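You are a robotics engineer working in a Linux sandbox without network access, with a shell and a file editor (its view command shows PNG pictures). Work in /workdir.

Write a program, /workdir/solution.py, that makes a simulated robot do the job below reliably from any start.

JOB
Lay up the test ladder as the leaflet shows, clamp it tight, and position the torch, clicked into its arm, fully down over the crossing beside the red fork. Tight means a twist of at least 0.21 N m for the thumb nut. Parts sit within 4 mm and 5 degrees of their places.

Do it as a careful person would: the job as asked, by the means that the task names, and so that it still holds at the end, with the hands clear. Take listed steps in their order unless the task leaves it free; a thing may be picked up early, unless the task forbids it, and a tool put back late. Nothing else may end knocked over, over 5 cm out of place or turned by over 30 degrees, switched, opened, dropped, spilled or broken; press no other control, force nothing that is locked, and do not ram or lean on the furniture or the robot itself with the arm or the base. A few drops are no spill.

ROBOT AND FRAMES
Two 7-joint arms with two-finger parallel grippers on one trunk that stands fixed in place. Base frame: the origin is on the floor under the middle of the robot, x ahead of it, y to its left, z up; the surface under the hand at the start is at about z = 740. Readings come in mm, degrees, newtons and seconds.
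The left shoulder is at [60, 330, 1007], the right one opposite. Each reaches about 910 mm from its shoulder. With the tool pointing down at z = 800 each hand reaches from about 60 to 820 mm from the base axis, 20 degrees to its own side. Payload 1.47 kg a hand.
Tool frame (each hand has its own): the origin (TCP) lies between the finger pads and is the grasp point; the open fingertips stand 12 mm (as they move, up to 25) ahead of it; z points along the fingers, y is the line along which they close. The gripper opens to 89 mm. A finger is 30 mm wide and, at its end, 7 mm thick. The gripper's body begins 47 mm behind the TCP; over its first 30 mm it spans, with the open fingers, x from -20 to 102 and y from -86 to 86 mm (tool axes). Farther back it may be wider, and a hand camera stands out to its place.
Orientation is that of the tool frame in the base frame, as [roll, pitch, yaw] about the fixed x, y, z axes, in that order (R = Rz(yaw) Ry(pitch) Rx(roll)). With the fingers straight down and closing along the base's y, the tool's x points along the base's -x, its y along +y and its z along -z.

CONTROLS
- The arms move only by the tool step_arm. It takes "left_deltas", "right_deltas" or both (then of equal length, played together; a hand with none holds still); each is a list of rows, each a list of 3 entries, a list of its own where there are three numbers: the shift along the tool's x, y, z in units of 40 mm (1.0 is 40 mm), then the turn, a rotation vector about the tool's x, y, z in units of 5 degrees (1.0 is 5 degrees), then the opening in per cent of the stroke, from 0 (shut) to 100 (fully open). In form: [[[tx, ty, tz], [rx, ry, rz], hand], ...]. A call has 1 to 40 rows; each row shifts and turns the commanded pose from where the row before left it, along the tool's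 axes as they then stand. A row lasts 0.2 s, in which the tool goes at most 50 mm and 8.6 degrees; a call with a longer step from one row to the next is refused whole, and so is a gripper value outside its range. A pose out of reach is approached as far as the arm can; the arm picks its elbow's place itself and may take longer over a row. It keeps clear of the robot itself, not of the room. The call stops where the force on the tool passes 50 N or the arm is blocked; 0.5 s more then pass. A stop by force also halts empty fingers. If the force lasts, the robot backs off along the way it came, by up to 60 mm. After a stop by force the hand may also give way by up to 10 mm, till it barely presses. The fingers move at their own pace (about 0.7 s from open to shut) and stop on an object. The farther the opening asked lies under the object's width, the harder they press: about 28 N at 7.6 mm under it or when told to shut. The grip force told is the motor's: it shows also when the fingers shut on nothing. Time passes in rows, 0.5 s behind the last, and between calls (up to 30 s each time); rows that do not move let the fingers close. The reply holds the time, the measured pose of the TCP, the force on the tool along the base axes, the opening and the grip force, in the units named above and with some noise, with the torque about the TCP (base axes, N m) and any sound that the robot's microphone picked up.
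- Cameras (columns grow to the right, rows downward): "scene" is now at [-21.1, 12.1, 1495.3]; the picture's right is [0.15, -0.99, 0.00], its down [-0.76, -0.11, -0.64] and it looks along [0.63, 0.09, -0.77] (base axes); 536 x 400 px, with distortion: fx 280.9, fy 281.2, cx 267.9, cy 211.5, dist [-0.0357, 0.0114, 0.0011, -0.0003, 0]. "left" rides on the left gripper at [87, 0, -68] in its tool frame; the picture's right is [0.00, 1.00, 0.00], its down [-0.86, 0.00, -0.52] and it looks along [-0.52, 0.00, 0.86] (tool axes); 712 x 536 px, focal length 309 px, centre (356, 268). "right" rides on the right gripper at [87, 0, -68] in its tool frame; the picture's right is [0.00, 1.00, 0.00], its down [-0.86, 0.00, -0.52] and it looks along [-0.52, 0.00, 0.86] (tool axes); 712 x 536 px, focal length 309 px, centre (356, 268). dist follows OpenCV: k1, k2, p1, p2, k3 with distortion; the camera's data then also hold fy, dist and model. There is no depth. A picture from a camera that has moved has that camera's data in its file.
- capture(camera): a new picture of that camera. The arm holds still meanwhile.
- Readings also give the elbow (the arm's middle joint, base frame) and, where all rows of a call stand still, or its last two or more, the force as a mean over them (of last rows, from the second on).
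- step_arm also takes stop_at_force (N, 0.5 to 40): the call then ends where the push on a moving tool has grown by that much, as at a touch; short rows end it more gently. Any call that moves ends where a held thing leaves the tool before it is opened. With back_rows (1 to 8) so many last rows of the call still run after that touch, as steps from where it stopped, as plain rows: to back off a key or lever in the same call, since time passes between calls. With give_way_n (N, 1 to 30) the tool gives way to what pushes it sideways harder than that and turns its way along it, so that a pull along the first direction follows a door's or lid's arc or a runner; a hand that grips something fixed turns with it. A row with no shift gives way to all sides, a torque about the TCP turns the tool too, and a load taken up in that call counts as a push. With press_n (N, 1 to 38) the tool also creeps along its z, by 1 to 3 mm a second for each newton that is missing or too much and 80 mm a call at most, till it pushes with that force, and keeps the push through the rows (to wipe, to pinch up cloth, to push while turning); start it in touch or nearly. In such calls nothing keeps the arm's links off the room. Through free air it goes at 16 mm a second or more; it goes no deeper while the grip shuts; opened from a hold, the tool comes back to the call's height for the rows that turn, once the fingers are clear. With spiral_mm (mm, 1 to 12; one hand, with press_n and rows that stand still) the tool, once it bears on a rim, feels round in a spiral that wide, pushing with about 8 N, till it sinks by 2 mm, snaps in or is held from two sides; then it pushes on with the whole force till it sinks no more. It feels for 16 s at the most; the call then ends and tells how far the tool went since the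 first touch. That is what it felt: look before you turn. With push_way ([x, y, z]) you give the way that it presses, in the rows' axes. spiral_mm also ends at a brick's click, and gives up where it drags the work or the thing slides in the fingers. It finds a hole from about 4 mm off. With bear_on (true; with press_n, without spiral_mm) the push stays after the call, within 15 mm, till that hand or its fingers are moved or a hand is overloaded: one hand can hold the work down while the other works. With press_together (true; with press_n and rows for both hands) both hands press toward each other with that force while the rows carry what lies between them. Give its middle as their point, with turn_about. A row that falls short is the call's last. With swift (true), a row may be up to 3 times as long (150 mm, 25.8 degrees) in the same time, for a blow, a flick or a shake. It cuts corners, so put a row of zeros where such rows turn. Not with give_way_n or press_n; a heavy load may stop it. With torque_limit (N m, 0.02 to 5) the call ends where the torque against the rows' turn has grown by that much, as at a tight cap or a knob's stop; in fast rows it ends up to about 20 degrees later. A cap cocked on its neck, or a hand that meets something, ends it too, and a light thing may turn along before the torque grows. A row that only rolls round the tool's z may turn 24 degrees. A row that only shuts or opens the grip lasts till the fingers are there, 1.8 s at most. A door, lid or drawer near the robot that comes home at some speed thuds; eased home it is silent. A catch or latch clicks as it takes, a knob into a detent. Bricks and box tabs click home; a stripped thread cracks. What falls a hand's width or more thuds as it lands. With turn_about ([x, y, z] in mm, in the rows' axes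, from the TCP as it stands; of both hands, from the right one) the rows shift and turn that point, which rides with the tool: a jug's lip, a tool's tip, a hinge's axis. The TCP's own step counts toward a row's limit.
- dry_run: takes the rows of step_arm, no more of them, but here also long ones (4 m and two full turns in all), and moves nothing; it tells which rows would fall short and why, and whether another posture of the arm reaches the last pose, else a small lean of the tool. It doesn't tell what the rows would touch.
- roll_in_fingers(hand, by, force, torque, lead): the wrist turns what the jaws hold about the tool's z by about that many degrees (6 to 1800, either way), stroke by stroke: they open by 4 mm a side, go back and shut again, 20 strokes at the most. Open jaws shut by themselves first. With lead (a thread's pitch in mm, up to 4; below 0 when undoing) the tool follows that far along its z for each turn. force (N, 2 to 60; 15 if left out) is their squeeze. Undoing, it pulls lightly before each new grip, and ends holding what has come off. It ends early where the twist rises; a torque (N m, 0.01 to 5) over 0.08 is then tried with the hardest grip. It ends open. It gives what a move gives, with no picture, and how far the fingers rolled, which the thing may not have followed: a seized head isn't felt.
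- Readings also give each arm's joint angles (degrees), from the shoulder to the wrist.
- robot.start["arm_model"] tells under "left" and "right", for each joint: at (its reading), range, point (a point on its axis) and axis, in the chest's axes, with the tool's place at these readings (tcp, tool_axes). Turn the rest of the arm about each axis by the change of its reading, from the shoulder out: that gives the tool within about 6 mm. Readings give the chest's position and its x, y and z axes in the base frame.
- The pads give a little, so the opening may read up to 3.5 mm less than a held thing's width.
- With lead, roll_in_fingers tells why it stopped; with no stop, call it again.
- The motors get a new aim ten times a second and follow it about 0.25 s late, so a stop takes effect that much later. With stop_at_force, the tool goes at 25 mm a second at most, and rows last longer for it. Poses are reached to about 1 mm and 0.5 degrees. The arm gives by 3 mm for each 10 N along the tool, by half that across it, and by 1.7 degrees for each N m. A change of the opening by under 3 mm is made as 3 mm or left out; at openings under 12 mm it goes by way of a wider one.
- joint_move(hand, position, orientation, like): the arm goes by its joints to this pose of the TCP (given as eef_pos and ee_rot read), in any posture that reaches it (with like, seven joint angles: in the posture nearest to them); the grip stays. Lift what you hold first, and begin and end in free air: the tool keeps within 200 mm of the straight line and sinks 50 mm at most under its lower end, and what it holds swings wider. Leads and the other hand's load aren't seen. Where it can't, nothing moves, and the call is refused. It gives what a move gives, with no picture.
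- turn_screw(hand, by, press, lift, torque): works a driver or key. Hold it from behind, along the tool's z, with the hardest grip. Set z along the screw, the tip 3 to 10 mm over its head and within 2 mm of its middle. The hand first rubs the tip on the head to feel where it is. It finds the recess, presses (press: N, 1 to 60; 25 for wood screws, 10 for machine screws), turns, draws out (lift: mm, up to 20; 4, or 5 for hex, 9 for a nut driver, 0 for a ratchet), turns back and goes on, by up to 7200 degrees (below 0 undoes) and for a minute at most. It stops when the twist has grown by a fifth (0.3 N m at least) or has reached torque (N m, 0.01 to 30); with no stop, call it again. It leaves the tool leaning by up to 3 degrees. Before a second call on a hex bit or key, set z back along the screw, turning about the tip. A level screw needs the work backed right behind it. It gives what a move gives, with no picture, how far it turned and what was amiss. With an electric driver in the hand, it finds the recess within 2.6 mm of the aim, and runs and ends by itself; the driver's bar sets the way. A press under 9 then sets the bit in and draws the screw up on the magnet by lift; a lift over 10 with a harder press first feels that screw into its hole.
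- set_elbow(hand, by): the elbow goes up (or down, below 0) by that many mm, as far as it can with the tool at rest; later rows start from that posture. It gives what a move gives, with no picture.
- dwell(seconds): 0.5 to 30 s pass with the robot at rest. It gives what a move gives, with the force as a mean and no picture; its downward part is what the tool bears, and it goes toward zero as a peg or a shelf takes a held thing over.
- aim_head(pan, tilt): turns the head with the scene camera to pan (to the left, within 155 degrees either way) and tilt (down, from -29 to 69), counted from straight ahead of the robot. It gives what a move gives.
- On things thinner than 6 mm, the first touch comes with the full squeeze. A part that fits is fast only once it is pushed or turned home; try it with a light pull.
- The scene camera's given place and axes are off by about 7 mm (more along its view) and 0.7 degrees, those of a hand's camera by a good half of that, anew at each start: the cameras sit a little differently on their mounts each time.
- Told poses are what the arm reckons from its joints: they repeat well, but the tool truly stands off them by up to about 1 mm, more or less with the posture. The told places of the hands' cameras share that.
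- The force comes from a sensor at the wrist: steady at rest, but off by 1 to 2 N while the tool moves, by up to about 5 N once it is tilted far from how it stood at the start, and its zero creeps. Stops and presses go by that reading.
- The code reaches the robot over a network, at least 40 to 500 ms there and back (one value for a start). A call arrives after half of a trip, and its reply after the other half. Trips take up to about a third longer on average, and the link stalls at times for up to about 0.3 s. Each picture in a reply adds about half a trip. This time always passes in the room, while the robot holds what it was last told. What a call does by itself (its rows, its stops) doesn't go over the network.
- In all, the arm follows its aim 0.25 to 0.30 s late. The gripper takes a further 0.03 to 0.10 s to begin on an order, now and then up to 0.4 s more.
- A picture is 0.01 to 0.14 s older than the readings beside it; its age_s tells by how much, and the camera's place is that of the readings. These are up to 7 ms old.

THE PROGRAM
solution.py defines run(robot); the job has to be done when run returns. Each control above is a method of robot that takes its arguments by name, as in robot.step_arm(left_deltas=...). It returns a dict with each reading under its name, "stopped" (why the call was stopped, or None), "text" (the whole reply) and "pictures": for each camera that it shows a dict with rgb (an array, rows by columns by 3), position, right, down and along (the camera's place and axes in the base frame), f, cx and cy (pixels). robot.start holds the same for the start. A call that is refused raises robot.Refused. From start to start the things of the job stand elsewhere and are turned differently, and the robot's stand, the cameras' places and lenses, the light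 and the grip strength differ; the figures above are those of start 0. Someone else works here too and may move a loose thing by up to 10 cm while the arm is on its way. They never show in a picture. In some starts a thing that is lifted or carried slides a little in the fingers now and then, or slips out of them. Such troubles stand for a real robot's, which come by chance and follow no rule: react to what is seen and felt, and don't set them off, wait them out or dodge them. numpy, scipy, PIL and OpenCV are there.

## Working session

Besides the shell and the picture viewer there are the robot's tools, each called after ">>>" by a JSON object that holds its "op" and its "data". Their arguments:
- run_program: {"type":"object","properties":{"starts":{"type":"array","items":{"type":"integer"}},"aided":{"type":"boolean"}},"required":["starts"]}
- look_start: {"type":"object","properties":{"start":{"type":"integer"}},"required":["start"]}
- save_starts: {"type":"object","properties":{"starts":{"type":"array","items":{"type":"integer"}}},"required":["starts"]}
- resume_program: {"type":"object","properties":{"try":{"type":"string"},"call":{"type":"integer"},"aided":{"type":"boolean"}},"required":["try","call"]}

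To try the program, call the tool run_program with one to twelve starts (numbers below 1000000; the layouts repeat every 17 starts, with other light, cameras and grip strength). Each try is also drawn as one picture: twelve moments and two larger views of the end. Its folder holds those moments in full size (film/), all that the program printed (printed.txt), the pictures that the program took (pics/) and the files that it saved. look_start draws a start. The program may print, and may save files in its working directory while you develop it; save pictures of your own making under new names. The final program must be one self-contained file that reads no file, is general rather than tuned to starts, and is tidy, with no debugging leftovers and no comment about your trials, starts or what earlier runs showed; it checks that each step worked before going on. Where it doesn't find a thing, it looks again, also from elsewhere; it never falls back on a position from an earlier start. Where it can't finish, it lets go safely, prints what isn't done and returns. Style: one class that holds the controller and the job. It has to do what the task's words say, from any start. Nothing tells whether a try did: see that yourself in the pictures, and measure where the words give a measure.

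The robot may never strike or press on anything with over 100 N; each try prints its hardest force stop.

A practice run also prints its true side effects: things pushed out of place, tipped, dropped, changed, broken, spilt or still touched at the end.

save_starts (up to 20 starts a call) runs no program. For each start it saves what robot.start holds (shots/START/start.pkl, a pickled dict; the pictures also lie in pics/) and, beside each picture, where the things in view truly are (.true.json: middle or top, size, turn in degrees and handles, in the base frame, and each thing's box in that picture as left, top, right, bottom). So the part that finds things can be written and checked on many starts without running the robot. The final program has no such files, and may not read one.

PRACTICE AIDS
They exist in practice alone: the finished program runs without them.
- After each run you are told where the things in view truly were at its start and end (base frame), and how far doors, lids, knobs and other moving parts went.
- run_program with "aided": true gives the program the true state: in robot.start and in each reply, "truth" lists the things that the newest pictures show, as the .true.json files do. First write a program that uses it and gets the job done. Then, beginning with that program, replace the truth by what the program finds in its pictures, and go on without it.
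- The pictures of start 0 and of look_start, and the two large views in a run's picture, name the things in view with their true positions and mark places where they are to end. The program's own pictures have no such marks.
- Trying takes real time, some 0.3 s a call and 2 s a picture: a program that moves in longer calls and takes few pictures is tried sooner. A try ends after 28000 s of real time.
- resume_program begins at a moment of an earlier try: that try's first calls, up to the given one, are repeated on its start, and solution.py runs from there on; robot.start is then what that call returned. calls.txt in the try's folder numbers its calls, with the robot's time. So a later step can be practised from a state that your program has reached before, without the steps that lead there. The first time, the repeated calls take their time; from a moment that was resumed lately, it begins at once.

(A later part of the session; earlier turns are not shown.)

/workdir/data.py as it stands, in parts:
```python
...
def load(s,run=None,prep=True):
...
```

```bash
cd /workdir; cat src/b2_colour.py src/f_find.py
```

```text
def colour_balance(view):
    """By how much this picture's shades differ from those of bench and plate in neutral light; None if unseen."""
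    layers = np.dstack(shades(view.rgb[::2, ::2]))
    offsets = np.concatenate([layers[view.tint == tint] - usual for tint, usual in USUAL_SHADES.items()])
    return np.median(offsets, 0) if len(offsets) > 4000 else None


def colour_maps(view):
    """For each colour: how like it each pixel is, and the fixtures that cannot be told from it."""
    light, red, blue = (layer - float(offset) for layer, offset in zip(shades(view.rgb), view.balance))
    on_plate = cv2.resize(view.tint, light.shape[::-1], interpolation=cv2.INTER_NEAREST) == GREY
    warmth, square = red + 0.35 * blue, np.ones((3, 3))
    grey = ramp(red, -0.25, -0.15) * ramp(red, 0.14, 0.04) * ramp(blue, -0.65, -0.45) * ramp(blue, 0.15, 0.05)
    relief = cv2.morphologyEx(cv2.GaussianBlur(light, (0, 0), 0.6), cv2.MORPH_GRADIENT, square)
    relief = cv2.erode(cv2.dilate(relief, square), square, iterations=2)
    ribbed = ramp(relief, 0.05, 0.13) * ramp(cv2.dilate(light, square, iterations=2), 4.8, 5.0)
    shade = cv2.morphologyEx(light, cv2.MORPH_CLOSE, np.ones((29, 29))) - light
    return {"plate": (ramp(red + blue, -0.42, -0.14), (GREY, BLUE, RED, DARK, STEEL, OTHER)),
            "rail": (ramp(blue, -0.1, 0.3), (GREY, BLUE, RED, DARK, STEEL, OTHER)),
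            "hole": (ramp(shade, 0.12, 0.55), (GREEN, BLUE, RED, DARK, STEEL, OTHER)),
            "brass": (ramp(0.2 * ramp(light, 5.2, 5.5) - blue, 0.3, 0.6) * ramp(warmth, 0.05, -0.06), (OTHER,)),
            "rust": (ramp(red, -0.1, 0.18) * ramp(warmth, -0.12, 0) * ramp(red, 0.6, 0.45), (OTHER,)),
            "dark": (grey * np.where(on_plate, ramp(light, 5.0, 4.65), 1), (DARK, STEEL, OTHER)),
            "silver": (grey * np.where(on_plate, ribbed, 1), (DARK, STEEL, OTHER)),
            "blue": (ramp(blue, -0.03, 0.25), (BLUE, OTHER)),
            "red": (ramp(warmth, -0.05, 0.15), (RED,))}


def likeness(view, colour):
    """How like this colour each pixel is, and a half-size map of where fixtures make that meaningless."""
    if not view.maps:
        view.maps = {name: ((255 * like).astype(np.uint8), np.isin(view.tint, tints).astype(np.uint8))
                     for name, (like, tints) in colour_maps(view).items()}
    return view.maps[colour]


def support(edge_sets):
    """The share of the expected outline that the pictures bear out."""
    return (sum(np.sum(edges.strength * np.exp(-(edges.offsets / 2) ** 2)) for edges in edge_sets)
            / (5 + sum(len(edges.offsets) for edges in edge_sets)))


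def fit(views, kind, pose, reaches, spread=(15, 15, 15, 30, 30, 30)):
    """Move a part till its outline lies on the edges in the views, searching each of `reaches` (mm) in turn.

    `spread` tells how far it may shift along, and turn about, its own axes. Returns its pose and support.
    """
    moved, found = np.zeros(6), []
    for reach in reaches:
        solids, rows, offsets, weights, found = placed(pose, kind.shown), [], [], [], []
        for view in views:
            scale = view.focal[0] / max(project(view, pose[:3, 3])[1], 60.0)
            edges = find_edges(view, solids, likeness(view, kind.colour), int(np.clip(reach * scale, 3, 24)), kind.grain * scale)
            local = (edges.points - view.pose[:3, 3]) @ view.pose[:3, :3]
            rates = np.column_stack([edges.normals, -dot(edges.normals, local[:, :2] / local[:, 2:])]) * view.focal[0] / local[:, 2:]
            rates = rates @ view.pose[:3, :3].T @ pose[:3, :3]
            rows.append(np.hstack([rates, np.radians(np.cross(apply(np.linalg.inv(pose), edges.points), rates))]))
            offsets.append(edges.offsets)
            weights.append(np.column_stack([edges.strength, np.full(len(rates), max(0.8, reach * scale / 3))]))
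            found.append(edges)
        rows, offsets, (strength, slack) = np.concatenate(rows), np.concatenate(offsets), np.concatenate(weights).T
        step, stiffness = np.zeros(6), 4 / np.square(spread)
        for _ in range(3):
            trust = strength / (1 + ((rows @ step - offsets) / slack) ** 2) / slack ** 2
            step = np.linalg.solve(rows.T * trust @ rows + np.diag(stiffness), rows.T * trust @ offsets - stiffness * moved)
        pose, moved = pose @ shift(*step[:3]) @ turn(step[3:]), moved + step
    return pose, support(found)


def best_views(views, point, count=3):
    """Those views that see the point from near by and from different sides."""
    seeing, chosen = [], []
    for view in views:
        pixel, depth = project(view, point)
        if depth > 40 and sample(view.depth, pixel[None, None] / 2 + NEIGHBOURS, blend=False).mean() > depth - 25:
            seeing.append((depth, view))
    while seeing and len(chosen) < count:
        rays = [point - view.pose[:3, 3] for view in chosen]
        costs = [depth + 4 * max([0] + [35 - angle_between(ray, point - view.pose[:3, 3]) for ray in rays]) for depth, view in seeing]
        chosen.append(seeing.pop(int(np.argmin(costs)))[1])
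    return chosen


def ground_plan(lift):
    """Points of a level grid over the bench, this high over bench, plate and rail."""
    xs, ys = np.meshgrid(np.arange(BENCH_X[0] - 15, 340, CELL), np.arange(-660, 660, CELL), indexing="ij")
    heights = np.full(xs.shape, BENCH)
    for solid in (PLATE_SOLID, RAIL_SOLID):
        low, high = solid.corners.min(0), solid.corners.max(0)
        heights[(xs > low[0]) & (xs < high[0]) & (ys > low[1]) & (ys < high[1])] = high[2]
    return np.dstack([xs, ys, heights + lift])


def colour_plan(views, colour, ground):
    """How like the colour the views show each point of the ground plan; steep, near views count most."""
    total, weight = np.zeros((2, *ground.shape[:2]), np.float32)
    for view in views:
        like, mute = likeness(view, colour)
        pixels, depths = project(view, ground)
        seen = (sample(view.depth, pixels / 2 - 0.25, blend=False) > depths - 8) & (depths > 30)
        seen &= sample(mute, pixels / 2 - 0.25, 1, blend=False) == 0
        distances = np.linalg.norm(ground - view.pose[:3, 3], axis=-1)
        share = seen * ((view.pose[2, 3] - ground[..., 2]) / distances) ** 6 * (250 / distances) ** 2
        total += share * sample(cv2.blur(like, (3, 3)), pixels) / 255
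        weight += share
    return total / (weight + 0.02)


def footprint_peaks(plan, kind, count):
    """Cells and headings at which the part, lying flat, covers most of its colour and stands out from what is beside it."""
    flat = apply(LYING, np.concatenate([skin([solid], 2) for solid in kind.shown]))[:, :2]
    half = int(np.abs(flat).max() / CELL) + 5
    best, headings = np.zeros_like(plan), np.zeros_like(plan)
    for heading in kind.headings:
        cells = np.round(flat @ turn(Z, heading)[:2, :2].T / CELL).astype(int) + half
        inside = np.zeros((2 * half + 1,) * 2, np.float32)
        inside[cells[:, 0], cells[:, 1]] = 1
        beside = cv2.dilate(inside, np.ones((5, 5))) - cv2.dilate(inside, np.ones((3, 3)))
        scores = cv2.filter2D(plan, -1, inside / inside.sum() - 0.7 * beside / beside.sum(), borderType=cv2.BORDER_CONSTANT)
        headings[scores > best], best = heading, np.maximum(best, scores)
    peaks = np.argwhere((best == cv2.dilate(best, np.ones((5, 5)))) & (best > 0.12))
    return [(tuple(cell), headings[tuple(cell)]) for cell in sorted(peaks, key=lambda cell: -best[tuple(cell)])[:count]]


def blob_peaks(plan, count):
    smooth = cv2.GaussianBlur(plan, (0, 0), 1.5) - 0.8 * cv2.GaussianBlur(plan, (0, 0), 6)
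    peaks = np.argwhere((smooth == cv2.dilate(smooth, np.ones((7, 7)))) & (smooth > 0.07))
    return [tuple(cell) for cell in sorted(peaks, key=lambda cell: -smooth[tuple(cell)])[:count]]


def overlap(first, second):
    """The share of the first part that lies where the second is."""
    gaps = cKDTree(apply(second.pose, second.kind.points)).query(apply(first.pose, first.kind.points[::3]), distance_upper_bound=5)[0]
    return np.mean(gaps < 5)

    # ------------------------------------------------------------ finding the parts

    def find_leaflet(self, views):
        guess, self.leaflet = self.leaflet, []
        near = best_views([self.prepare(view) for view in views], np.array([240, 230, 750]), 2)
        near += best_views(views, np.array([240, -70, 750]), 2)
        pose, score = max((fit(near, LEAFLET, shift(x, y, BENCH), (25, 25, 12, 6, 3), (80, 80, 0.5, 0.1, 0.1, 15))
                           for x, y in product((225, 255, 285), (50, 90, 130))), key=lambda found: found[1])
        self.leaflet = placed(pose, LEAFLET.solids) if score > 0.25 else guess
        for view in views:
            self.prepare(view)
        return pose, score

    def measure(self, views, guesses):
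        """The part that fits the views best, starting from guesses of its kind and pose."""
        views, ground = best_views(views, guesses[0][1][:3, 3], 4), bundle(self.fixtures)
        if len(views) < 2:
            return Record(kind=guesses[0][0], pose=guesses[0][1], score=0.0)

        def tried(kind, pose, reaches, count):
            pose, score = fit(views[:count], kind, pose, reaches)
            room = clearance(apply(pose, kind.points), ground, 6)
            return Record(kind=kind, pose=pose, score=score - 0.05 * max(0, -room - 1.5) - 0.012 * max(0, room - 1.5))

        rough = sorted((tried(kind, pose, (10, 7, 4), 3) for kind, pose in guesses), key=lambda part: -part.score)
        return max((tried(part.kind, part.pose, (4, 2.5, 1.5, 1.5), 4) for part in rough[:4]), key=lambda part: part.score)

    def detect(self, views, wanted, lift=8):
        """Add to the known parts up to so many of each kind from these views."""
        ground, found = ground_plan(lift), []
        for kind, count in wanted:
            if kind.colour != "brass":
                peaks = footprint_peaks(colour_plan(views, kind.colour, ground), kind, 2 * count + 10 * (kind is RUNG) + 1)
                poses = [shift(*ground[cell]) @ turn(Z, heading) @ LYING for cell, heading in peaks]
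                found += [self.measure(views, [(kind, pose)]) for pose in poses + [IN_HOLDER] * (kind is TORCH)]
        if any(kind.colour == "brass" for kind, _ in wanted):
            for cell in blob_peaks(colour_plan(views, "brass", ground), 12):
                place = shift(*ground[cell] - lift * Z)
                found.append(self.measure(views, [(kind, place @ pose) for kind in (PIN, NUT) for pose in kind.likely]))
        self.found = found
        for kind, count in wanted:
            for part in sorted(found, key=lambda part: -part.score):
                if part.kind is kind and count and part.score > 0.45 and all(overlap(part, other) < 0.4 for other in self.parts):
                    self.parts.append(part)
                    count -= 1
```

```bash
cd /workdir; cat src/c_move.py src/d_look.py src/e_survey.py
```

```text
# ---------------------------------------------------------------- the robot at work

class LadderJob:
    """The controller of both arms and the job that they do."""

    def __init__(self, robot):
        self.robot, self.readings = robot, robot.start
        chest = np.array(robot.start["chest position"])
        self.shoulders = {hand: chest + robot.start["arm_model"][hand]["point"][0] for hand in HANDS}
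        self.aims = {hand: self.told_pose(hand) for hand in HANDS}
        self.gaps = {hand: STROKE for hand in HANDS}
        self.jig = {hand: np.eye(4) for hand in HANDS}
        self.mounts = {hand: np.eye(4) for hand in HANDS}
        self.balances = {hand: np.zeros(3) for hand in HANDS}
        self.hands, self.parked, self.parts = list(HANDS), set(), []
        self.fixtures, self.stand = fixture_solids(), stand_solids(0, 0)
        self.leaflet = leaflet_solids(shift(205, 60, BENCH), 330)
        self.skins = {}

    # ------------------------------------------------------------ moving

    def call(self, control, **arguments):
        self.readings = getattr(self.robot, control)(**arguments)
        return self.readings["stopped"]

    def told_pose(self, hand):
        """The tool's pose in the base frame."""
        pose = shift(*self.readings[hand + "_eef_pos"])
        pose[:3, :3] = Rotation.from_euler("xyz", self.readings[hand + "_ee_rot"], degrees=True).as_matrix()
        return pose

    def pose(self, hand):
        return np.linalg.inv(self.jig[hand]) @ self.told_pose(hand)

    def aim(self, hand):
        return np.linalg.inv(self.jig[hand]) @ self.aims[hand]

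    def gap(self, hand):
        return self.readings[hand + "_finger_gap"]

    def shoulder(self, hand):
        return apply(np.linalg.inv(self.jig[hand]), self.shoulders[hand])

    def wrist_angle(self, hand):
        """The last joint's angle, counted about the way back along the tool."""
        model = self.robot.start["arm_model"][hand]
        return -self.readings[hand + "_joint angles"][6] * np.sign(np.dot(model["axis"][6], model["tool_axes"][2]))

    def posture(self, hand, poses):
        """How an arm with its elbow up would stand at these poses, and how near it is to its limits."""
        shoulder = self.shoulder(hand)
        across, along = poses[..., :3, 0], poses[..., :3, 2]
        forearm = behind = poses[..., :3, 3] - 247 * along - shoulder
        for _ in range(4):
            out = unit(forearm - dot(forearm, along)[..., None] * along)
            wrist = behind - 76 * out
            span = np.linalg.norm(wrist, axis=-1, keepdims=True)
            line = wrist / span
            up = unit(Z - line * line[..., 2:])
            bend = np.arccos(np.clip((span ** 2 + 351.2 ** 2 - 297.7 ** 2) / (702.4 * span), -1, 1)) + np.radians(12.75)
            forearm = np.cos(bend) * line - np.sin(bend) * up
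        span, elbow = span[..., 0], wrist - 351.2 * forearm
        back, free = -dot(elbow[..., :2], unit(wrist[..., :2])), FENCE - shoulder[1]
        roll = np.degrees(np.arctan2(dot(np.cross(across, out), along), dot(out, across)))
        twist, pitch = angle_between(np.cross(forearm, along), np.cross(up, line)), angle_between(forearm, along)
        strain = np.max([ramp(span, 600, 640), ramp(span, 290, 220), ramp(abs(roll), 120, 166),
                         ramp(twist, 60, 110), ramp(pitch, 30, 12), ramp(pitch, 130, 160),
                         ramp(back, free - 160, free - 90)], 0)
        return Record(strain=strain, roll=roll, wrist=wrist + shoulder, forearm=forearm)

    def leg(self, hand, start, end, roll, step=38.0):
        """Poses from start to end that keep the last joint, now at `roll`, within its range; and its last angle."""
        lean = swing(start[:3, 2], end[:3, 2])
        spin = turn_vector(np.linalg.inv(lean @ start) @ end)[2]
        wanted = float(self.posture(hand, end).roll)
        if abs(wanted - roll + spin) > 200:
            spin -= 360 * np.sign(wanted - roll + spin)
        lean, shoulder = turn_vector(lean), self.shoulder(hand)[:2]
        track = np.linspace(start[:3, 3], end[:3, 3], 40)
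        if np.linalg.norm(end[:2, 3] - start[:2, 3]) > 150:
            radii = np.linspace(*(np.linalg.norm(pose[:2, 3] - shoulder) for pose in (start, end)), 40)
            track[:, :2] = shoulder + unit(track[:, :2] - shoulder) * radii[:, None]
        marks = np.concatenate([[0], np.cumsum(np.linalg.norm(np.diff(track, axis=0), axis=1) + 1e-9)])
        count = int(np.ceil(max(marks[-1] / step, np.hypot(np.linalg.norm(lean), spin) / 6.6, 1)))
        shares = np.arange(1, count + 1)[:, None] / count
        shares = (shares + shares ** 2 * (3 - 2 * shares)) / 2
        poses = np.tile(np.eye(4), (count, 1, 1))
        poses[:, :3, :3] = (Rotation.from_rotvec(shares * lean, degrees=True).as_matrix() @ start[:3, :3]
                            @ Rotation.from_rotvec(shares * spin * Z, degrees=True).as_matrix())
        poses[:, :3, 3] = np.column_stack([np.interp(shares[:, 0] * marks[-1], marks, line) for line in track.T])
        return poses, wanted

    def path(self, hand, start, stops, step=38.0):
        roll, poses = float(self.posture(hand, start).roll), []
        if np.allclose(start, self.aim(hand), atol=0.01):
            roll += 360 * round((self.wrist_angle(hand) - roll) / 360)
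        for stop in stops:
            leg, roll = self.leg(hand, start, stop, roll, step)
            poses, start = poses + list(leg), stop
        return np.array(poses)

    def rows(self, hand, poses):
        steps = np.linalg.inv([self.aim(hand), *poses[:-1]]) @ poses
        opening = float(np.clip(100 * self.gaps[hand] / STROKE, 0, 100))
        return [[(step[:3, 3] / 40).tolist(), (spin / 5).tolist(), opening] for step, spin in zip(steps, turn_vector(steps))]

    def play(self, hand, poses, **options):
        """Run the tool through these poses; tells why it stopped, if it did."""
        self.parked.discard(hand)
        rows, stopped = self.rows(hand, poses), None
        while rows and not stopped:
            stopped, rows = self.call("step_arm", **{hand + "_deltas": rows[:40]}, **options), rows[40:]
        self.aims[hand] = self.jig[hand] @ poses[-1]
        miss = np.linalg.inv(poses[-1]) @ self.pose(hand)
        if stopped or np.linalg.norm(miss[:3, 3]) > 1.6 or np.linalg.norm(turn_vector(miss)) > 1.0:
            self.aims[hand] = self.told_pose(hand)
        return stopped

    def move(self, hand, *stops, step=38.0):
        """Go through free air."""
        stopped = self.play(hand, np.array([*self.path(hand, self.aim(hand), stops, step), stops[-1]]))
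        if stopped:
            raise RuntimeError(f"the {hand} hand was stopped: {stopped}")
        miss = np.linalg.inv(stops[-1]) @ self.pose(hand)
        if np.linalg.norm(miss[:3, 3]) > 8 or np.linalg.norm(turn_vector(miss)) > 4:
            raise RuntimeError(f"the {hand} hand fell short of its goal")
        self.raise_elbow(hand)

    def raise_elbow(self, hand):
        """Undo the twist that the shoulder gathers from move to move."""
        if abs(self.readings[hand + "_joint angles"][2]) > 30:
            self.call("set_elbow", hand=hand, by=150)
            self.aims[hand] = self.told_pose(hand)

    def feel(self, hand, goal, force=4.0):
        """Go slowly toward the goal till something is touched; tells how far short of it the tool stands."""
        stopped = self.play(hand, self.path(hand, self.aim(hand), [goal], 4.0), stop_at_force=force)
        if stopped and "as much as was asked" not in stopped:
            raise RuntimeError(f"the {hand} hand was stopped: {stopped}")
        return float(np.linalg.norm(self.pose(hand)[:3, 3] - goal[:3, 3]))

    def set_gap(self, hand, gap):
        self.gaps[hand] = gap
        self.play(hand, np.array([self.aim(hand)] * 2))

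    # ------------------------------------------------------------ keeping clear

    def world(self, *left_out):
        """All known solids but those of the parts left out."""
        loose = [solid for part in self.parts if not any(part is other for other in left_out)
                 for solid in placed(part.pose, part.kind.solids)]
        return bundle(self.fixtures + self.stand + self.leaflet + loose)

    def hand_points(self, gap):
        gap = round(gap)
        if gap not in self.skins:
            self.skins[gap] = np.concatenate(
                [skin(finger_solids(gap), 4), skin(linkage_solids(gap), 8), skin(HAND_BODY, 14)])
        return self.skins[gap]

    def room(self, hand, poses, points, world, needed=-np.inf):
        """The least clearance of these points of the tool, and of the wrist, along the poses."""
        arm, least = self.posture(hand, poses), np.inf
        for pose, wrist, forearm in zip(poses, arm.wrist, arm.forearm):
            balls = np.array([apply(pose, -220 * Z), apply(pose, -255 * Z), wrist, wrist - 70 * forearm, wrist - 140 * forearm])
            least = min(least, clearance(apply(pose, points), world), clearance(balls, world, 70) - 55)
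            if least < needed:
                break
        return least

    def route(self, hand, start, end, points, world, carrying=False):
        """The stops of a low, clear way between two poses, or None."""
        shoulder = self.shoulder(hand)
        needed = min(12.0, self.room(hand, np.array([start, end]), points, world) - 1.5)
        allowed = max(0.99, self.posture(hand, start).strain + 0.01)
        ways = [[end]]
        for rise, pull in sorted(product((0, 30, 60, 100, 140, 190, 250), (0, 60, 130, 200)), key=lambda way: way[0] + 0.4 * way[1]):
            stops = [start.copy(), end.copy()]
            for stop in stops:
                nearest = min(stop[0, 3], -140) if carrying else -np.inf
                stop[:2, 3] += pull * unit(shoulder[:2] - stop[:2, 3])
                stop[0, 3], stop[2, 3] = max(stop[0, 3], nearest), max(start[2, 3], end[2, 3]) + rise
            ways.append([stop for stop, old in zip(stops, (start, end)) if not np.allclose(stop, old, atol=0.5)] + [end])
        for stops in ways:
            poses = self.path(hand, start, stops, 18.0)
            if self.posture(hand, poses).strain.max() <= allowed and self.room(hand, poses, points, world, needed) >= needed:
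                return stops
        return None

    def in_reach(self, hand, stops):
        poses = self.path(hand, self.aim(hand), stops)
        poses = poses[np.unique(np.linspace(0, len(poses) - 1, 40).round().astype(int))]
        return "every row is in reach" in self.robot.dry_run(**{hand + "_deltas": self.rows(hand, poses)})

    def travel(self, hand, goal, load=None):
        """Go to a pose by a clear way; `load` is the part in the hand."""
        self.park(other_hand(hand))
        points = self.hand_points(max(self.gap(hand), self.gaps[hand]))
        if load:
            points = np.concatenate([points, apply(load.held, load.kind.points)])
        stops = self.route(hand, self.aim(hand), goal, points, self.world(load), load is not None)
        if stops is None:
            raise RuntimeError(f"the {hand} hand has no clear way")
        self.move(hand, *stops)

    def park(self, hand):
        """Take an idle hand up and aside, out of the other's way."""
        if hand in self.parked:
            return
        side, shoulder = (1 if hand == "left" else -1), self.shoulder(hand)
        heading = side * max(12.0, np.degrees(np.arctan2(620 - side * shoulder[1], -shoulder[0])))
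        goal = shift(*shoulder[:2], 1060) @ turn(Z, heading) @ shift(410, 0, 0) @ turn(Z, 100 * side) @ turn(Y, 180)
        self.gaps[hand] = STROKE if self.gaps[hand] == 0 else self.gaps[hand]
        stops = self.route(hand, self.aim(hand), goal, self.hand_points(self.gaps[hand]), self.world())
        self.move(hand, *(stops or [shift(0, 0, 80) @ self.aim(hand), goal]))
        self.parked.add(hand)

    # ------------------------------------------------------------ looking

    def look(self, hand):
        view = make_view(self.robot.capture(camera=hand)["pictures"][hand])
        view.hand, view.gap, view.tool = hand, self.gap(hand), self.told_pose(hand)
        return self.prepare(view)

    def prepare(self, view):
        """Give a view its calibrated pose, what the fixtures would look like in it, and its colour balance."""
        to_jig = np.linalg.inv(self.jig[view.hand])
        view.pose = to_jig @ view.told @ self.mounts[view.hand]
        hand = placed(to_jig @ view.tool, finger_solids(view.gap) + linkage_solids(view.gap) + HAND_BODY[:1])
        depth, view.tint = render(view, self.fixtures + self.stand + self.leaflet + hand)
        view.depth, view.maps = cv2.erode(depth, np.ones((3, 3))), {}
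        balance = colour_balance(view)
        view.balance = self.balances[view.hand] = self.balances[view.hand] if balance is None else balance
        return view

    def viewpoints(self, hand, target, distance, direction=-Z, insist=1.0, apart_from=(), roll=None):
        """Tool poses from which the hand's camera sees the target, the handiest first.

        The camera should look along `direction`, and from another side than the views in `apart_from`.
        """
        here = self.aim(hand)
        turns = np.array([here[:3, :3], *LOOKING_TURNS])[:, None]
        rays = np.array([unit(np.array([-np.tan(back), np.tan(side), 1]))
                         for back, side in product(np.radians([4, 18, 32]), np.radians([0, -22, 22]))])
        sights = np.einsum("tsij,sj->tsi", turns, rays)
        poses = np.tile(np.eye(4), (*sights.shape[:2], 1, 1))
        poses[..., :3, :3], poses[..., :3, 3] = turns, target - distance * sights - turns @ CAMERA
        poses, sights = poses.reshape(-1, 4, 4), sights.reshape(-1, 3)
        arm = self.posture(hand, poses)
        costs = (insist * angle_between(sights, direction) + 0.25 * angle_between(poses[:, :3, 2], -Z) + 30 * arm.strain
                 + 0.04 * np.linalg.norm(poses[:, :3, 3] - here[:3, 3], axis=1)
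                 + np.tile(np.abs(rays[:, 1]), len(turns)) * 12)
        if roll is None:
            costs += 0.1 * abs(arm.roll - self.wrist_angle(hand)) + 0.15 * angle_between(poses[:, :3, 2], here[:3, 2])
        else:
            costs += 0.6 * abs(arm.roll - roll)
        for view in apart_from:
            costs += 3 * np.maximum(0, 30 - angle_between(sights, target - view.pose[:3, 3]))
        world, points = self.world(), self.hand_points(max(self.gap(hand), self.gaps[hand]))
        walls = bundle(self.fixtures + self.stand + self.leaflet)
        for k in np.argsort(costs):
            if arm.strain[k] < 0.9 and poses[k, 2, 3] > 840 and self.room(hand, poses[k:k + 1], points, world) > 14 \
                    and clearance(target - np.outer(np.arange(25, distance, 6), sights[k]), walls, 5) > 2:
                yield poses[k]

    def look_at(self, hand, target, distance, **wishes):
        """Take a picture of the target; None if this hand cannot."""
        self.park(other_hand(hand))
        points = self.hand_points(max(self.gap(hand), self.gaps[hand]))
        for _, pose in zip(range(8), self.viewpoints(hand, np.asarray(target, float), distance, **wishes)):
            stops = self.route(hand, self.aim(hand), pose, points, self.world())
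            if stops and self.in_reach(hand, stops):
                self.move(hand, *stops)
                return self.look(hand)
        return None

    def nearest_hands(self, point):
        return sorted(self.hands, key=lambda hand: np.linalg.norm(point - self.shoulder(hand)))

    # ------------------------------------------------------------ the jig and the cameras

    def calibrate(self, hand, views, reaches):
        """Fit the jig's pose and the camera's mount to the plate, the rail and the holes; tells how well they fit."""
        landmarks = [([PLATE_SOLID], "plate", 9, 0.5), ([RAIL_SOLID], "rail", 9, 0.5)]
        landmarks += [(placed(hole, [rod(5.5, (-0.1, 0))]), "hole", 3, 1.0) for hole in HOLES]
        jig = self.jig[hand]
        centre = shift(0, 0, PLATE)
        spread = np.array([30, 30, 2, 0.15, 0.15, 5, 4, 4, 4, 0.4, 0.4, 0.4])

        def settle(values):
            self.jig[hand] = jig @ centre @ shift(*values[:3]) @ turn(values[3:6]) @ np.linalg.inv(centre)
            self.mounts[hand] = shift(*values[6:9]) @ turn(values[9:])
            for view in views:
                view.pose = np.linalg.inv(self.jig[hand]) @ view.told @ self.mounts[hand]

        def misfits(values):
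            settle(values)
            return np.concatenate([weight * edges.strength * dot(project(view, edges.points)[0] - edges.pixels, edges.normals)
                                   for view, edges, weight in found] + [2 * values / spread])

        values = np.concatenate([np.zeros(6), self.mounts[hand][:3, 3], turn_vector(self.mounts[hand])])
        for reach in reaches:
            found = [(view, find_edges(view, solids, likeness(view, colour), reach, spacing), weight)
                     for view in map(self.prepare, views) for solids, colour, spacing, weight in landmarks]
            values = least_squares(misfits, values, loss="soft_l1", f_scale=reach / 6, x_scale=spread, max_nfev=12).x
            settle(values)
        for view in views:
            self.prepare(view)
        return support([edges for _, edges, _ in found])

    def find_jig(self):
        pictures = self.robot.start["pictures"]
        for attempt in range(len(SEARCH_PLACES) + 1):
            views = {name: make_view(picture) for name, picture in pictures.items()}
            for score, pose in sorted((match_jig(view) for view in views.values()), key=lambda match: -match[0]):
                for hand in sorted(HANDS, key=lambda hand: np.linalg.norm(views[hand].told[:2, 3] - pose[:2, 3])):
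                    view = views[hand]
                    view.hand, view.gap, view.tool = hand, self.gap(hand), self.told_pose(hand)
                    self.jig[hand], self.mounts[hand] = pose, np.eye(4)
                    if score > 0.35 and self.calibrate(hand, [view], (14, 9, 5, 3)) > 0.55:
                        self.jig[other_hand(hand)], self.mounts[other_hand(hand)] = self.jig[hand], np.eye(4)
                        return
            if attempt < len(SEARCH_PLACES):
                pictures = self.look_around(*SEARCH_PLACES[attempt])
        raise RuntimeError("the jig was not found")

    def look_around(self, left, right, pan):
        """Pictures of all cameras, with the hands held high at these places across the robot."""
        for hand, across in zip(HANDS, (left, right)):
            self.jig[hand] = np.eye(4)
            self.move(hand, shift(380, across, 1100) @ turn(Z, 60 if hand == "left" else -60) @ turn(Y, 180))
        self.call("aim_head", pan=pan, tilt=52)
        return {name: self.robot.capture(camera=name)["pictures"][name] for name in ("scene", *HANDS)}

    def calibrate_hands(self):
        """Let each hand that reaches the jig look at it from all round; returns the pictures."""
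        centre, views = np.array([-29.0, 0.0, PLATE]), []
        self.hands = [hand for hand in self.nearest_hands(centre)
                      if np.linalg.norm((centre - self.shoulder(hand))[:2]) < 800]
        for hand in self.hands[::-1]:
            side, own = np.sign(self.wrist_angle(hand)), []
            for roll, lean in ((130, 20), (65, 0), (0, 20), (-65, 0), (-130, 20)):
                direction = turn(Z, 1.4 * roll)[:3, :3] @ turn(Y, lean)[:3, :3] @ -Z
                view = self.look_at(hand, centre, 235, direction=direction, insist=0.3, roll=side * roll, apart_from=own[-1:])
                own += [view] if view else []
            if len(own) < 3 or self.calibrate(hand, own, (14, 8, 4, 3)) < 0.6:
                self.hands.remove(hand)
            else:
                views += own
        if not self.hands:
            raise RuntimeError("no hand could measure the jig")
        return views

    def survey(self):
        """Look over the bench round the jig, each place from two sides; returns the pictures."""
        views, places = [], [np.array([x, y, BENCH + 10]) for x, y in SURVEY_PLACES]
        for place in sorted(places, key=lambda place: self.hands.index(self.nearest_hands(place)[0])):
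            own = []
            for hand in self.nearest_hands(place) * 2:
                view = self.look_at(hand, place, 230, insist=0.6, apart_from=own) if len(own) < 2 else None
                own += [view] if view else []
                view = self.look_at(hand, place, 230, insist=0.6, apart_from=own) if len(own) == 1 else None
                own += [view] if view else []
            views += own
        return views
```

```bash
cd /workdir; cat dev.py data.py t7.py solution.py tr.py
```

```text
"""Development wrapper: logs, keeps pictures and truth."""
import sys, time, pickle, traceback
sys.path.insert(0, '/workdir')
import numpy as np, cv2
import job
from job import *

def pack(view):
    d = {k: v for k, v in vars(view).items() if k not in ('rgb', 'maps', 'depth', 'tint')}
    d['png'] = cv2.imencode('.png', view.rgb)[1]
    return d

def unpack(d):
    v = Record(**{k: x for k, x in d.items() if k != 'png'})
    v.rgb = cv2.imdecode(d['png'], 1); v.maps = {}
    return v

class Spy:
    def __init__(self, robot):
        self._r = robot; self.start = robot.start; self.Refused = robot.Refused
        self.n = 0; self.truth = robot.start.get('truth'); self.t = robot.start.get('time', 0); self.npic = 0
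        self.f = open('log.txt', 'w', buffering=1); self.g = open('trace.txt', 'w', buffering=1)
        np.set_printoptions(suppress=True, linewidth=200)
    def log(self, *a):
        print(f'[{self.n} t={self.t:.0f} cpu={time.process_time():.0f}]', *a, file=self.f)
    def __getattr__(self, name):
        fn = getattr(self._r, name)
        def call(**k):
            r = fn(**k); self.n += 1
            self.t = r.get('time', self.t)
            if name == 'capture': self.truth = r.get('truth'); self.npic += 1
            if name != 'capture':
                brief = {a: (len(b) if a.endswith('deltas') else b) for a, b in k.items()}
                h = k.get('hand') or ('left' if 'left_deltas' in k else 'right')
                if name == 'dry_run': print(self.n, name, brief, r['text'][:300].replace('\n', ' | '), file=self.g)
                else: print(self.n, f't={self.t:.1f}', name, brief, *[r.get(h + a) for a in ('_eef_pos', '_ee_rot', '_ft_force', '_finger_gap', '_joint angles', '_elbow')], [(a, b) for a, b in r.items() if b and not a.startswith(('left_', 'right_', 'chest', 'head', 'text', 'time', 'truth', 'pictures'))], file=self.g)
            if r.get('stopped') or r.get('heard'):
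                self.log('  ', name, 'stopped:', r.get('stopped'), 'heard:', r.get('heard'))
            return r
        return call
import glob,pickle,json
from dev import *
np.set_printoptions(suppress=True,linewidth=200,precision=1)
OS={0:(594,80),1:(394,-220),2:(544,130),3:(494,581),4:(494,130),5:(444,130),6:(544,180),7:(444,130),8:(494,30),9:(444,531),10:(494,130),11:(594,131),12:(544,31),13:(444,130),14:(544,231),15:(594,80),16:(444,330)}
def origin(s): return np.array([*OS[s%17],0])+[0.1,0,0]
def load(s,run=None,prep=True):
    f=f'runs/{run}/views.pkl' if run else f'ds/{s}.pkl'
    d=pickle.load(open(f,'rb'))
    J=LadderJob(Record(start=d['start'])); J.jig,J.mounts,J.hands=d['jig'],d['mounts'],d['hands']
    V=[unpack(v) for v in d['views']]
    if prep:
        for v in V: J.prepare(v)
    T=[]
    for v in V:
        L=v.truth['things'] if isinstance(v.truth,dict) else (v.truth or [])
        for t in L:
            t=dict(t); t['c']=np.array(t['centre'])-origin(s)
            if abs(t['c'][1])<700 and not any(u['name']==t['name'] and np.linalg.norm(u['c']-t['c'])<3 for u in T): T.append(t)
    return J,V,T
def plan(V,xs,ys,z,cell=1.0,mode='median'):
    X_,Y_=np.arange(xs[1],xs[0],-cell),np.arange(ys[1],ys[0],-cell)
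    P=np.dstack([*np.meshgrid(X_,Y_,indexing='ij'),np.full((len(X_),len(Y_)),z)])
    best=np.full(P.shape[:2],1e9);out=np.zeros((*P.shape[:2],3),np.uint8)
    for v in V:
        px,d=project(v,P); ok=(sample(v.depth,px/2-.25,0,False)>d-45)&(d>50)
        cost=np.where(ok,np.linalg.norm(P[...,:2]-v.pose[:2,3],axis=-1),1e9)
        m=cost<best; best[m]=cost[m]; out[m]=sample(v.rgb,px)[m]
    out=np.ascontiguousarray(out[...,::-1])
    for x in range(int(np.ceil(xs[0]/50))*50,int(xs[1]),50):
        r=int(round((xs[1]-x)/cell)); out[r,::4]=255; cv2.putText(out,str(x),(0,r),0,0.4,(0,255,255))
    for y in range(int(np.ceil(ys[0]/50))*50,int(ys[1]),50):
        c=int(round((ys[1]-y)/cell)); out[::4,min(c,out.shape[1]-1)]=255; cv2.putText(out,str(y),(c,10),0,0.4,(0,255,255))
    return out
def crop(v,c,half_mm,size=200,solids=None):
    px,d=project(v,np.asarray(c,float)); h=half_mm*v.focal[0]/d; k=size/(2*h)
    A=np.array([[k,0,size/2-.5-k*px[0]],[0,k,size/2-.5-k*px[1]]])
    im=np.ascontiguousarray(cv2.warpAffine(v.rgb,A,(size,size),flags=cv2.INTER_CUBIC)[...,::-1])
    if solids:
        P=outline(v,solids,3/k+1)[0]
        for q in project(v,P)[0]@A[:,:2].T+A[:,2]: cv2.circle(im,tuple(np.round(q).astype(int).tolist()),1,(255,0,255),-1)
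    return im
def seeing(V,c,margin=25):
    out=[]
    for v in V:
        px,d=project(v,np.asarray(c,float))
        if d>40 and (px>margin).all() and px[0]<712-margin and px[1]<536-margin and v.depth[int(px[1]/2),int(px[0]/2)]>d-25: out.append((d,v))
    return [v for d,v in sorted(out,key=lambda x:x[0])]
KIND={'locating pin':PIN,'thumb nut':NUT,'ladder rung':RUNG,'long curved bar':LONG_BAR,'short curved bar':SHORT_BAR,'clamp strap':STRAP,'tacking torch':TORCH}
def true_pose(t):
    k=KIND[t['name']]; P=shift(*t['c'])@turn(Z,t['yaw'])
    if k is RUNG: return P@turn(X,90)
    if k in (LONG_BAR,SHORT_BAR,STRAP):
        A=turn(Z,90)@turn(X,90); q=apply(A,k.points); return P@shift(*-(q.min(0)+q.max(0))/2)@A
    return P@turn(X,t['tilt'] if t['tilt']==180 else 0)
from data import *
def centre(p):
    q=p.kind.points; return apply(p.pose,(q.min(0)+q.max(0))/2)
def report(J,T,verbose=False):
    used=set(); out=[]; worst=0; lows={}
    for t in T:
        if t['name'] not in KIND: continue
        k=KIND[t['name']]; C=[(np.linalg.norm(centre(p)-t['c']),i) for i,p in enumerate(J.parts) if p.kind is k]
        d,i=min(C) if C else (999,-1)
        if d>10: out.append(f"MISS {k.name} {t['c'].round()} t{t['tilt']}"); continue
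        p=J.parts[i]; used.add(i); worst=max(worst,d); lows[k.name]=min(lows.get(k.name,1),round(p.score,2))
        if k in (PIN,NUT,TORCH): tilt=angle_between(p.pose[:3,2],Z); e=abs(tilt-t['tilt'])
        elif k is RUNG: tilt=abs(90-angle_between(p.pose[:3,2],Z)); e=abs(tilt-t['tilt']%180)
        else: tilt=angle_between(p.pose[:3,1],Z); tilt=min(tilt,180-tilt); e=abs(tilt-t['tilt']%180)
        if d>2.2 or e>4 or p.score<0.6: out.append(f"{k.name} {t['c'].round()} t{t['tilt']} err {(centre(p)-t['c']).round(1)} tilt {tilt:.0f} sc {p.score:.2f}")
    out+=[f"FALSE {p.kind.name} {centre(p).round()} {p.score:.2f}" for i,p in enumerate(J.parts) if i not in used]
    rej=[p for p in J.found if all(overlap(p,o)<.4 for o in J.parts)]
    b=max(rej,key=lambda p:p.score)
    print('   worst',round(worst,1),'lows',*[f'{k}:{v}' for k,v in lows.items()],'| best rejected',b.kind.name,centre(b).round(),round(b.score,2))
    for o in out: print('     ',o)
if __name__=='__main__':
  for s in map(int,sys.argv[1:]):
    J,V,T=load(s,prep=False); t=time.time(); pose,sc=J.find_leaflet(V); t1=time.time()
    J.detect(V,STOCK); print(s,'leaflet',pose[:3,3],turn_vector(pose),round(sc,2),'t',round(t1-t),round(time.time()-t1)); report(J,T)
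    pickle.dump(dict(leaflet=J.leaflet,parts=[(p.kind.name,p.pose,p.score) for p in J.parts]),open(f'ds/p{s}.pkl','wb'))
import sys; sys.path.insert(0,'/workdir')
from dev import *
def run(robot):
    spy=Spy(robot); J=LadderJob(spy); kept=[]
    look=J.look
    def lk(hand):
        v=look(hand); v.truth=spy.truth; kept.append(v); spy.log('pic',len(kept)-1,hand,np.round(v.pose[:3,3]),np.round(v.pose[:3,2],2),'J',robot_j(hand)); return v
    robot_j=lambda h: np.round(J.readings[h+'_joint angles']).astype(int).tolist()
    J.look=lk
    cal=J.calibrate
    def cc(h,v,r):
        x=cal(h,v,r); spy.log('cal',h,len(v),round(x,2),np.round(J.jig[h][:3,3],1),np.round(turn_vector(J.jig[h]),2),np.round(J.mounts[h][:3,3],1),np.round(turn_vector(J.mounts[h]),2)); return x
    J.calibrate=cc
    try:
        J.raise_elbow('left'); J.raise_elbow('right'); J.find_jig(); J.calibrate_hands(); spy.log('hands',J.hands); J.survey()
    except Exception:
        spy.log(traceback.format_exc()); print('FAILED')
    spy.log('end')
    pickle.dump(dict(views=[pack(v) for v in kept],jig=J.jig,mounts=J.mounts,hands=J.hands,start={k:v for k,v in robot.start.items() if k!='pictures'}),open('views.pkl','wb'))
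import sys,re
for l in open(f'runs/{sys.argv[1]}/trace.txt'):
    if 'dry_run' in l: continue
    n=int(l.split()[0])
    if len(sys.argv)>2 and not int(sys.argv[2])<=n<=int(sys.argv[3]): continue
    head=l[:l.index('}')+1]; rest=l[len(head):]
    b=re.findall(r'\[[^\[\]\(\)]*\]',rest); gap=re.search(r'\] ([\d.\-]+) \[',rest)
    print(head.replace("'",'').replace('_deltas','').replace('step_arm ',''),b[0],b[1],'F',b[2],gap.group(1) if gap else '',re.sub(r'\.\d','',b[3]),b[4] if len(sys.argv)>4 else '')
```

```bash
cd /workdir; ls ds; nproc; free -g; python3 - <<'E'
from data import *
J,V,T=load(0,prep=False)
for t in T: print({k:v for k,v in t.items() if k not in('box',)})
E
```

```text
0.pkl
1.pkl
10.pkl
11.pkl
12.pkl
13.pkl
14.pkl
15.pkl
16.pkl
2.pkl
3.pkl
4.pkl
5.pkl
6.pkl
7.pkl
8.pkl
9.pkl
p0.pkl
p14.pkl
p15.pkl
p16.pkl
2
               total        used        free      shared  buff/cache   available
Mem:               3           0           3           0           0           3
Swap:              0           0           0
{'name': 'locating pin', 'centre': [704.0, 116.0, 758.0], 'size': [14.0, 14.0, 46.0], 'yaw': -125.0, 'tilt': 49, 'foot_top_z': [735.0, 780.0], 'c': array([109.9,  36. , 758. ])}
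{'name': 'locating pin', 'centre': [769.0, 289.0, 763.0], 'size': [14.0, 14.0, 46.0], 'yaw': 152.0, 'tilt': 0, 'foot_top_z': [740.0, 786.0], 'c': array([174.9, 209. , 763. ])}
{'name': 'locating pin', 'centre': [699.0, 292.0, 763.0], 'size': [14.0, 14.0, 46.0], 'yaw': -24.0, 'tilt': 0, 'foot_top_z': [740.0, 786.0], 'c': array([104.9, 212. , 763. ])}
{'name': 'locating pin', 'centre': [693.0, -60.0, 763.0], 'size': [14.0, 14.0, 46.0], 'yaw': 153.0, 'tilt': 0, 'foot_top_z': [740.0, 786.0], 'c': array([  98.9, -140. ,  763. ])}
{'name': 'long curved bar', 'centre': [602.0, 541.0, 747.0], 'size': [346.0, 44.0, 14.0], 'yaw': 169.0, 'tilt': 0, 'foot_top_z': [740.0, 754.0], 'c': array([  7.9, 461. , 747. ])}
{'name': 'short curved bar', 'centre': [590.0, 408.0, 759.0], 'size': [285.0, 38.0, 14.0], 'yaw': 0.0, 'tilt': 0, 'foot_top_z': [752.0, 766.0], 'c': array([ -4.1, 328. , 759. ])}
{'name': 'ladder rung', 'centre': [420.0, -339.0, 756.0], 'size': [8.0, 155.0, 8.0], 'yaw': 5.0, 'tilt': 0, 'foot_top_z': [752.0, 760.0], 'c': array([-174.1, -419. ,  756. ])}
{'name': 'ladder rung', 'centre': [470.0, -343.0, 756.0], 'size': [8.0, 155.0, 8.0], 'yaw': 9.0, 'tilt': 0, 'foot_top_z': [752.0, 760.0], 'c': array([-124.1, -423. ,  756. ])}
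{'name': 'ladder rung', 'centre': [515.0, -337.0, 756.0], 'size': [8.0, 155.0, 8.0], 'yaw': -5.0, 'tilt': 0, 'foot_top_z': [752.0, 760.0], 'c': array([ -79.1, -417. ,  756. ])}
{'name': 'ladder rung', 'centre': [548.0, -318.0, 756.0], 'size': [8.0, 155.0, 8.0], 'yaw': -1.0, 'tilt': 0, 'foot_top_z': [752.0, 760.0], 'c': array([ -46.1, -398. ,  756. ])}
{'name': 'ladder rung', 'centre': [586.0, -318.0, 756.0], 'size': [8.0, 155.0, 8.0], 'yaw': -10.0, 'tilt': 0, 'foot_top_z': [752.0, 760.0], 'c': array([  -8.1, -398. ,  756. ])}
{'name': 'ladder rung', 'centre': [722.0, -252.0, 744.0], 'size': [8.0, 155.0, 8.0], 'yaw': -15.0, 'tilt': 0, 'foot_top_z': [740.0, 748.0], 'c': array([ 127.9, -332. ,  744. ])}
{'name': 'ladder rung', 'centre': [784.0, -204.0, 744.0], 'size': [8.0, 155.0, 8.0], 'yaw': -2.0, 'tilt': 0, 'foot_top_z': [740.0, 748.0], 'c': array([ 189.9, -284. ,  744. ])}
{'name': 'clamp strap', 'centre': [590.0, 346.0, 757.0], 'size': [349.0, 53.0, 10.0], 'yaw': 0.0, 'tilt': 0, 'foot_top_z': [752.0, 762.0], 'c': array([ -4.1, 266. , 757. ])}
{'name': 'thumb nut', 'centre': [598.0, 24.0, 768.0], 'size': [29.0, 28.0, 17.0], 'yaw': 118.0, 'tilt': 0, 'foot_top_z': [760.0, 777.0], 'c': array([  3.9, -56. , 768. ])}
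{'name': 'thumb nut', 'centre': [718.0, 67.0, 767.0], 'size': [29.0, 28.0, 17.0], 'yaw': 43.0, 'tilt': 5, 'foot_top_z': [757.0, 777.0], 'c': array([123.9, -13. , 767. ])}
```

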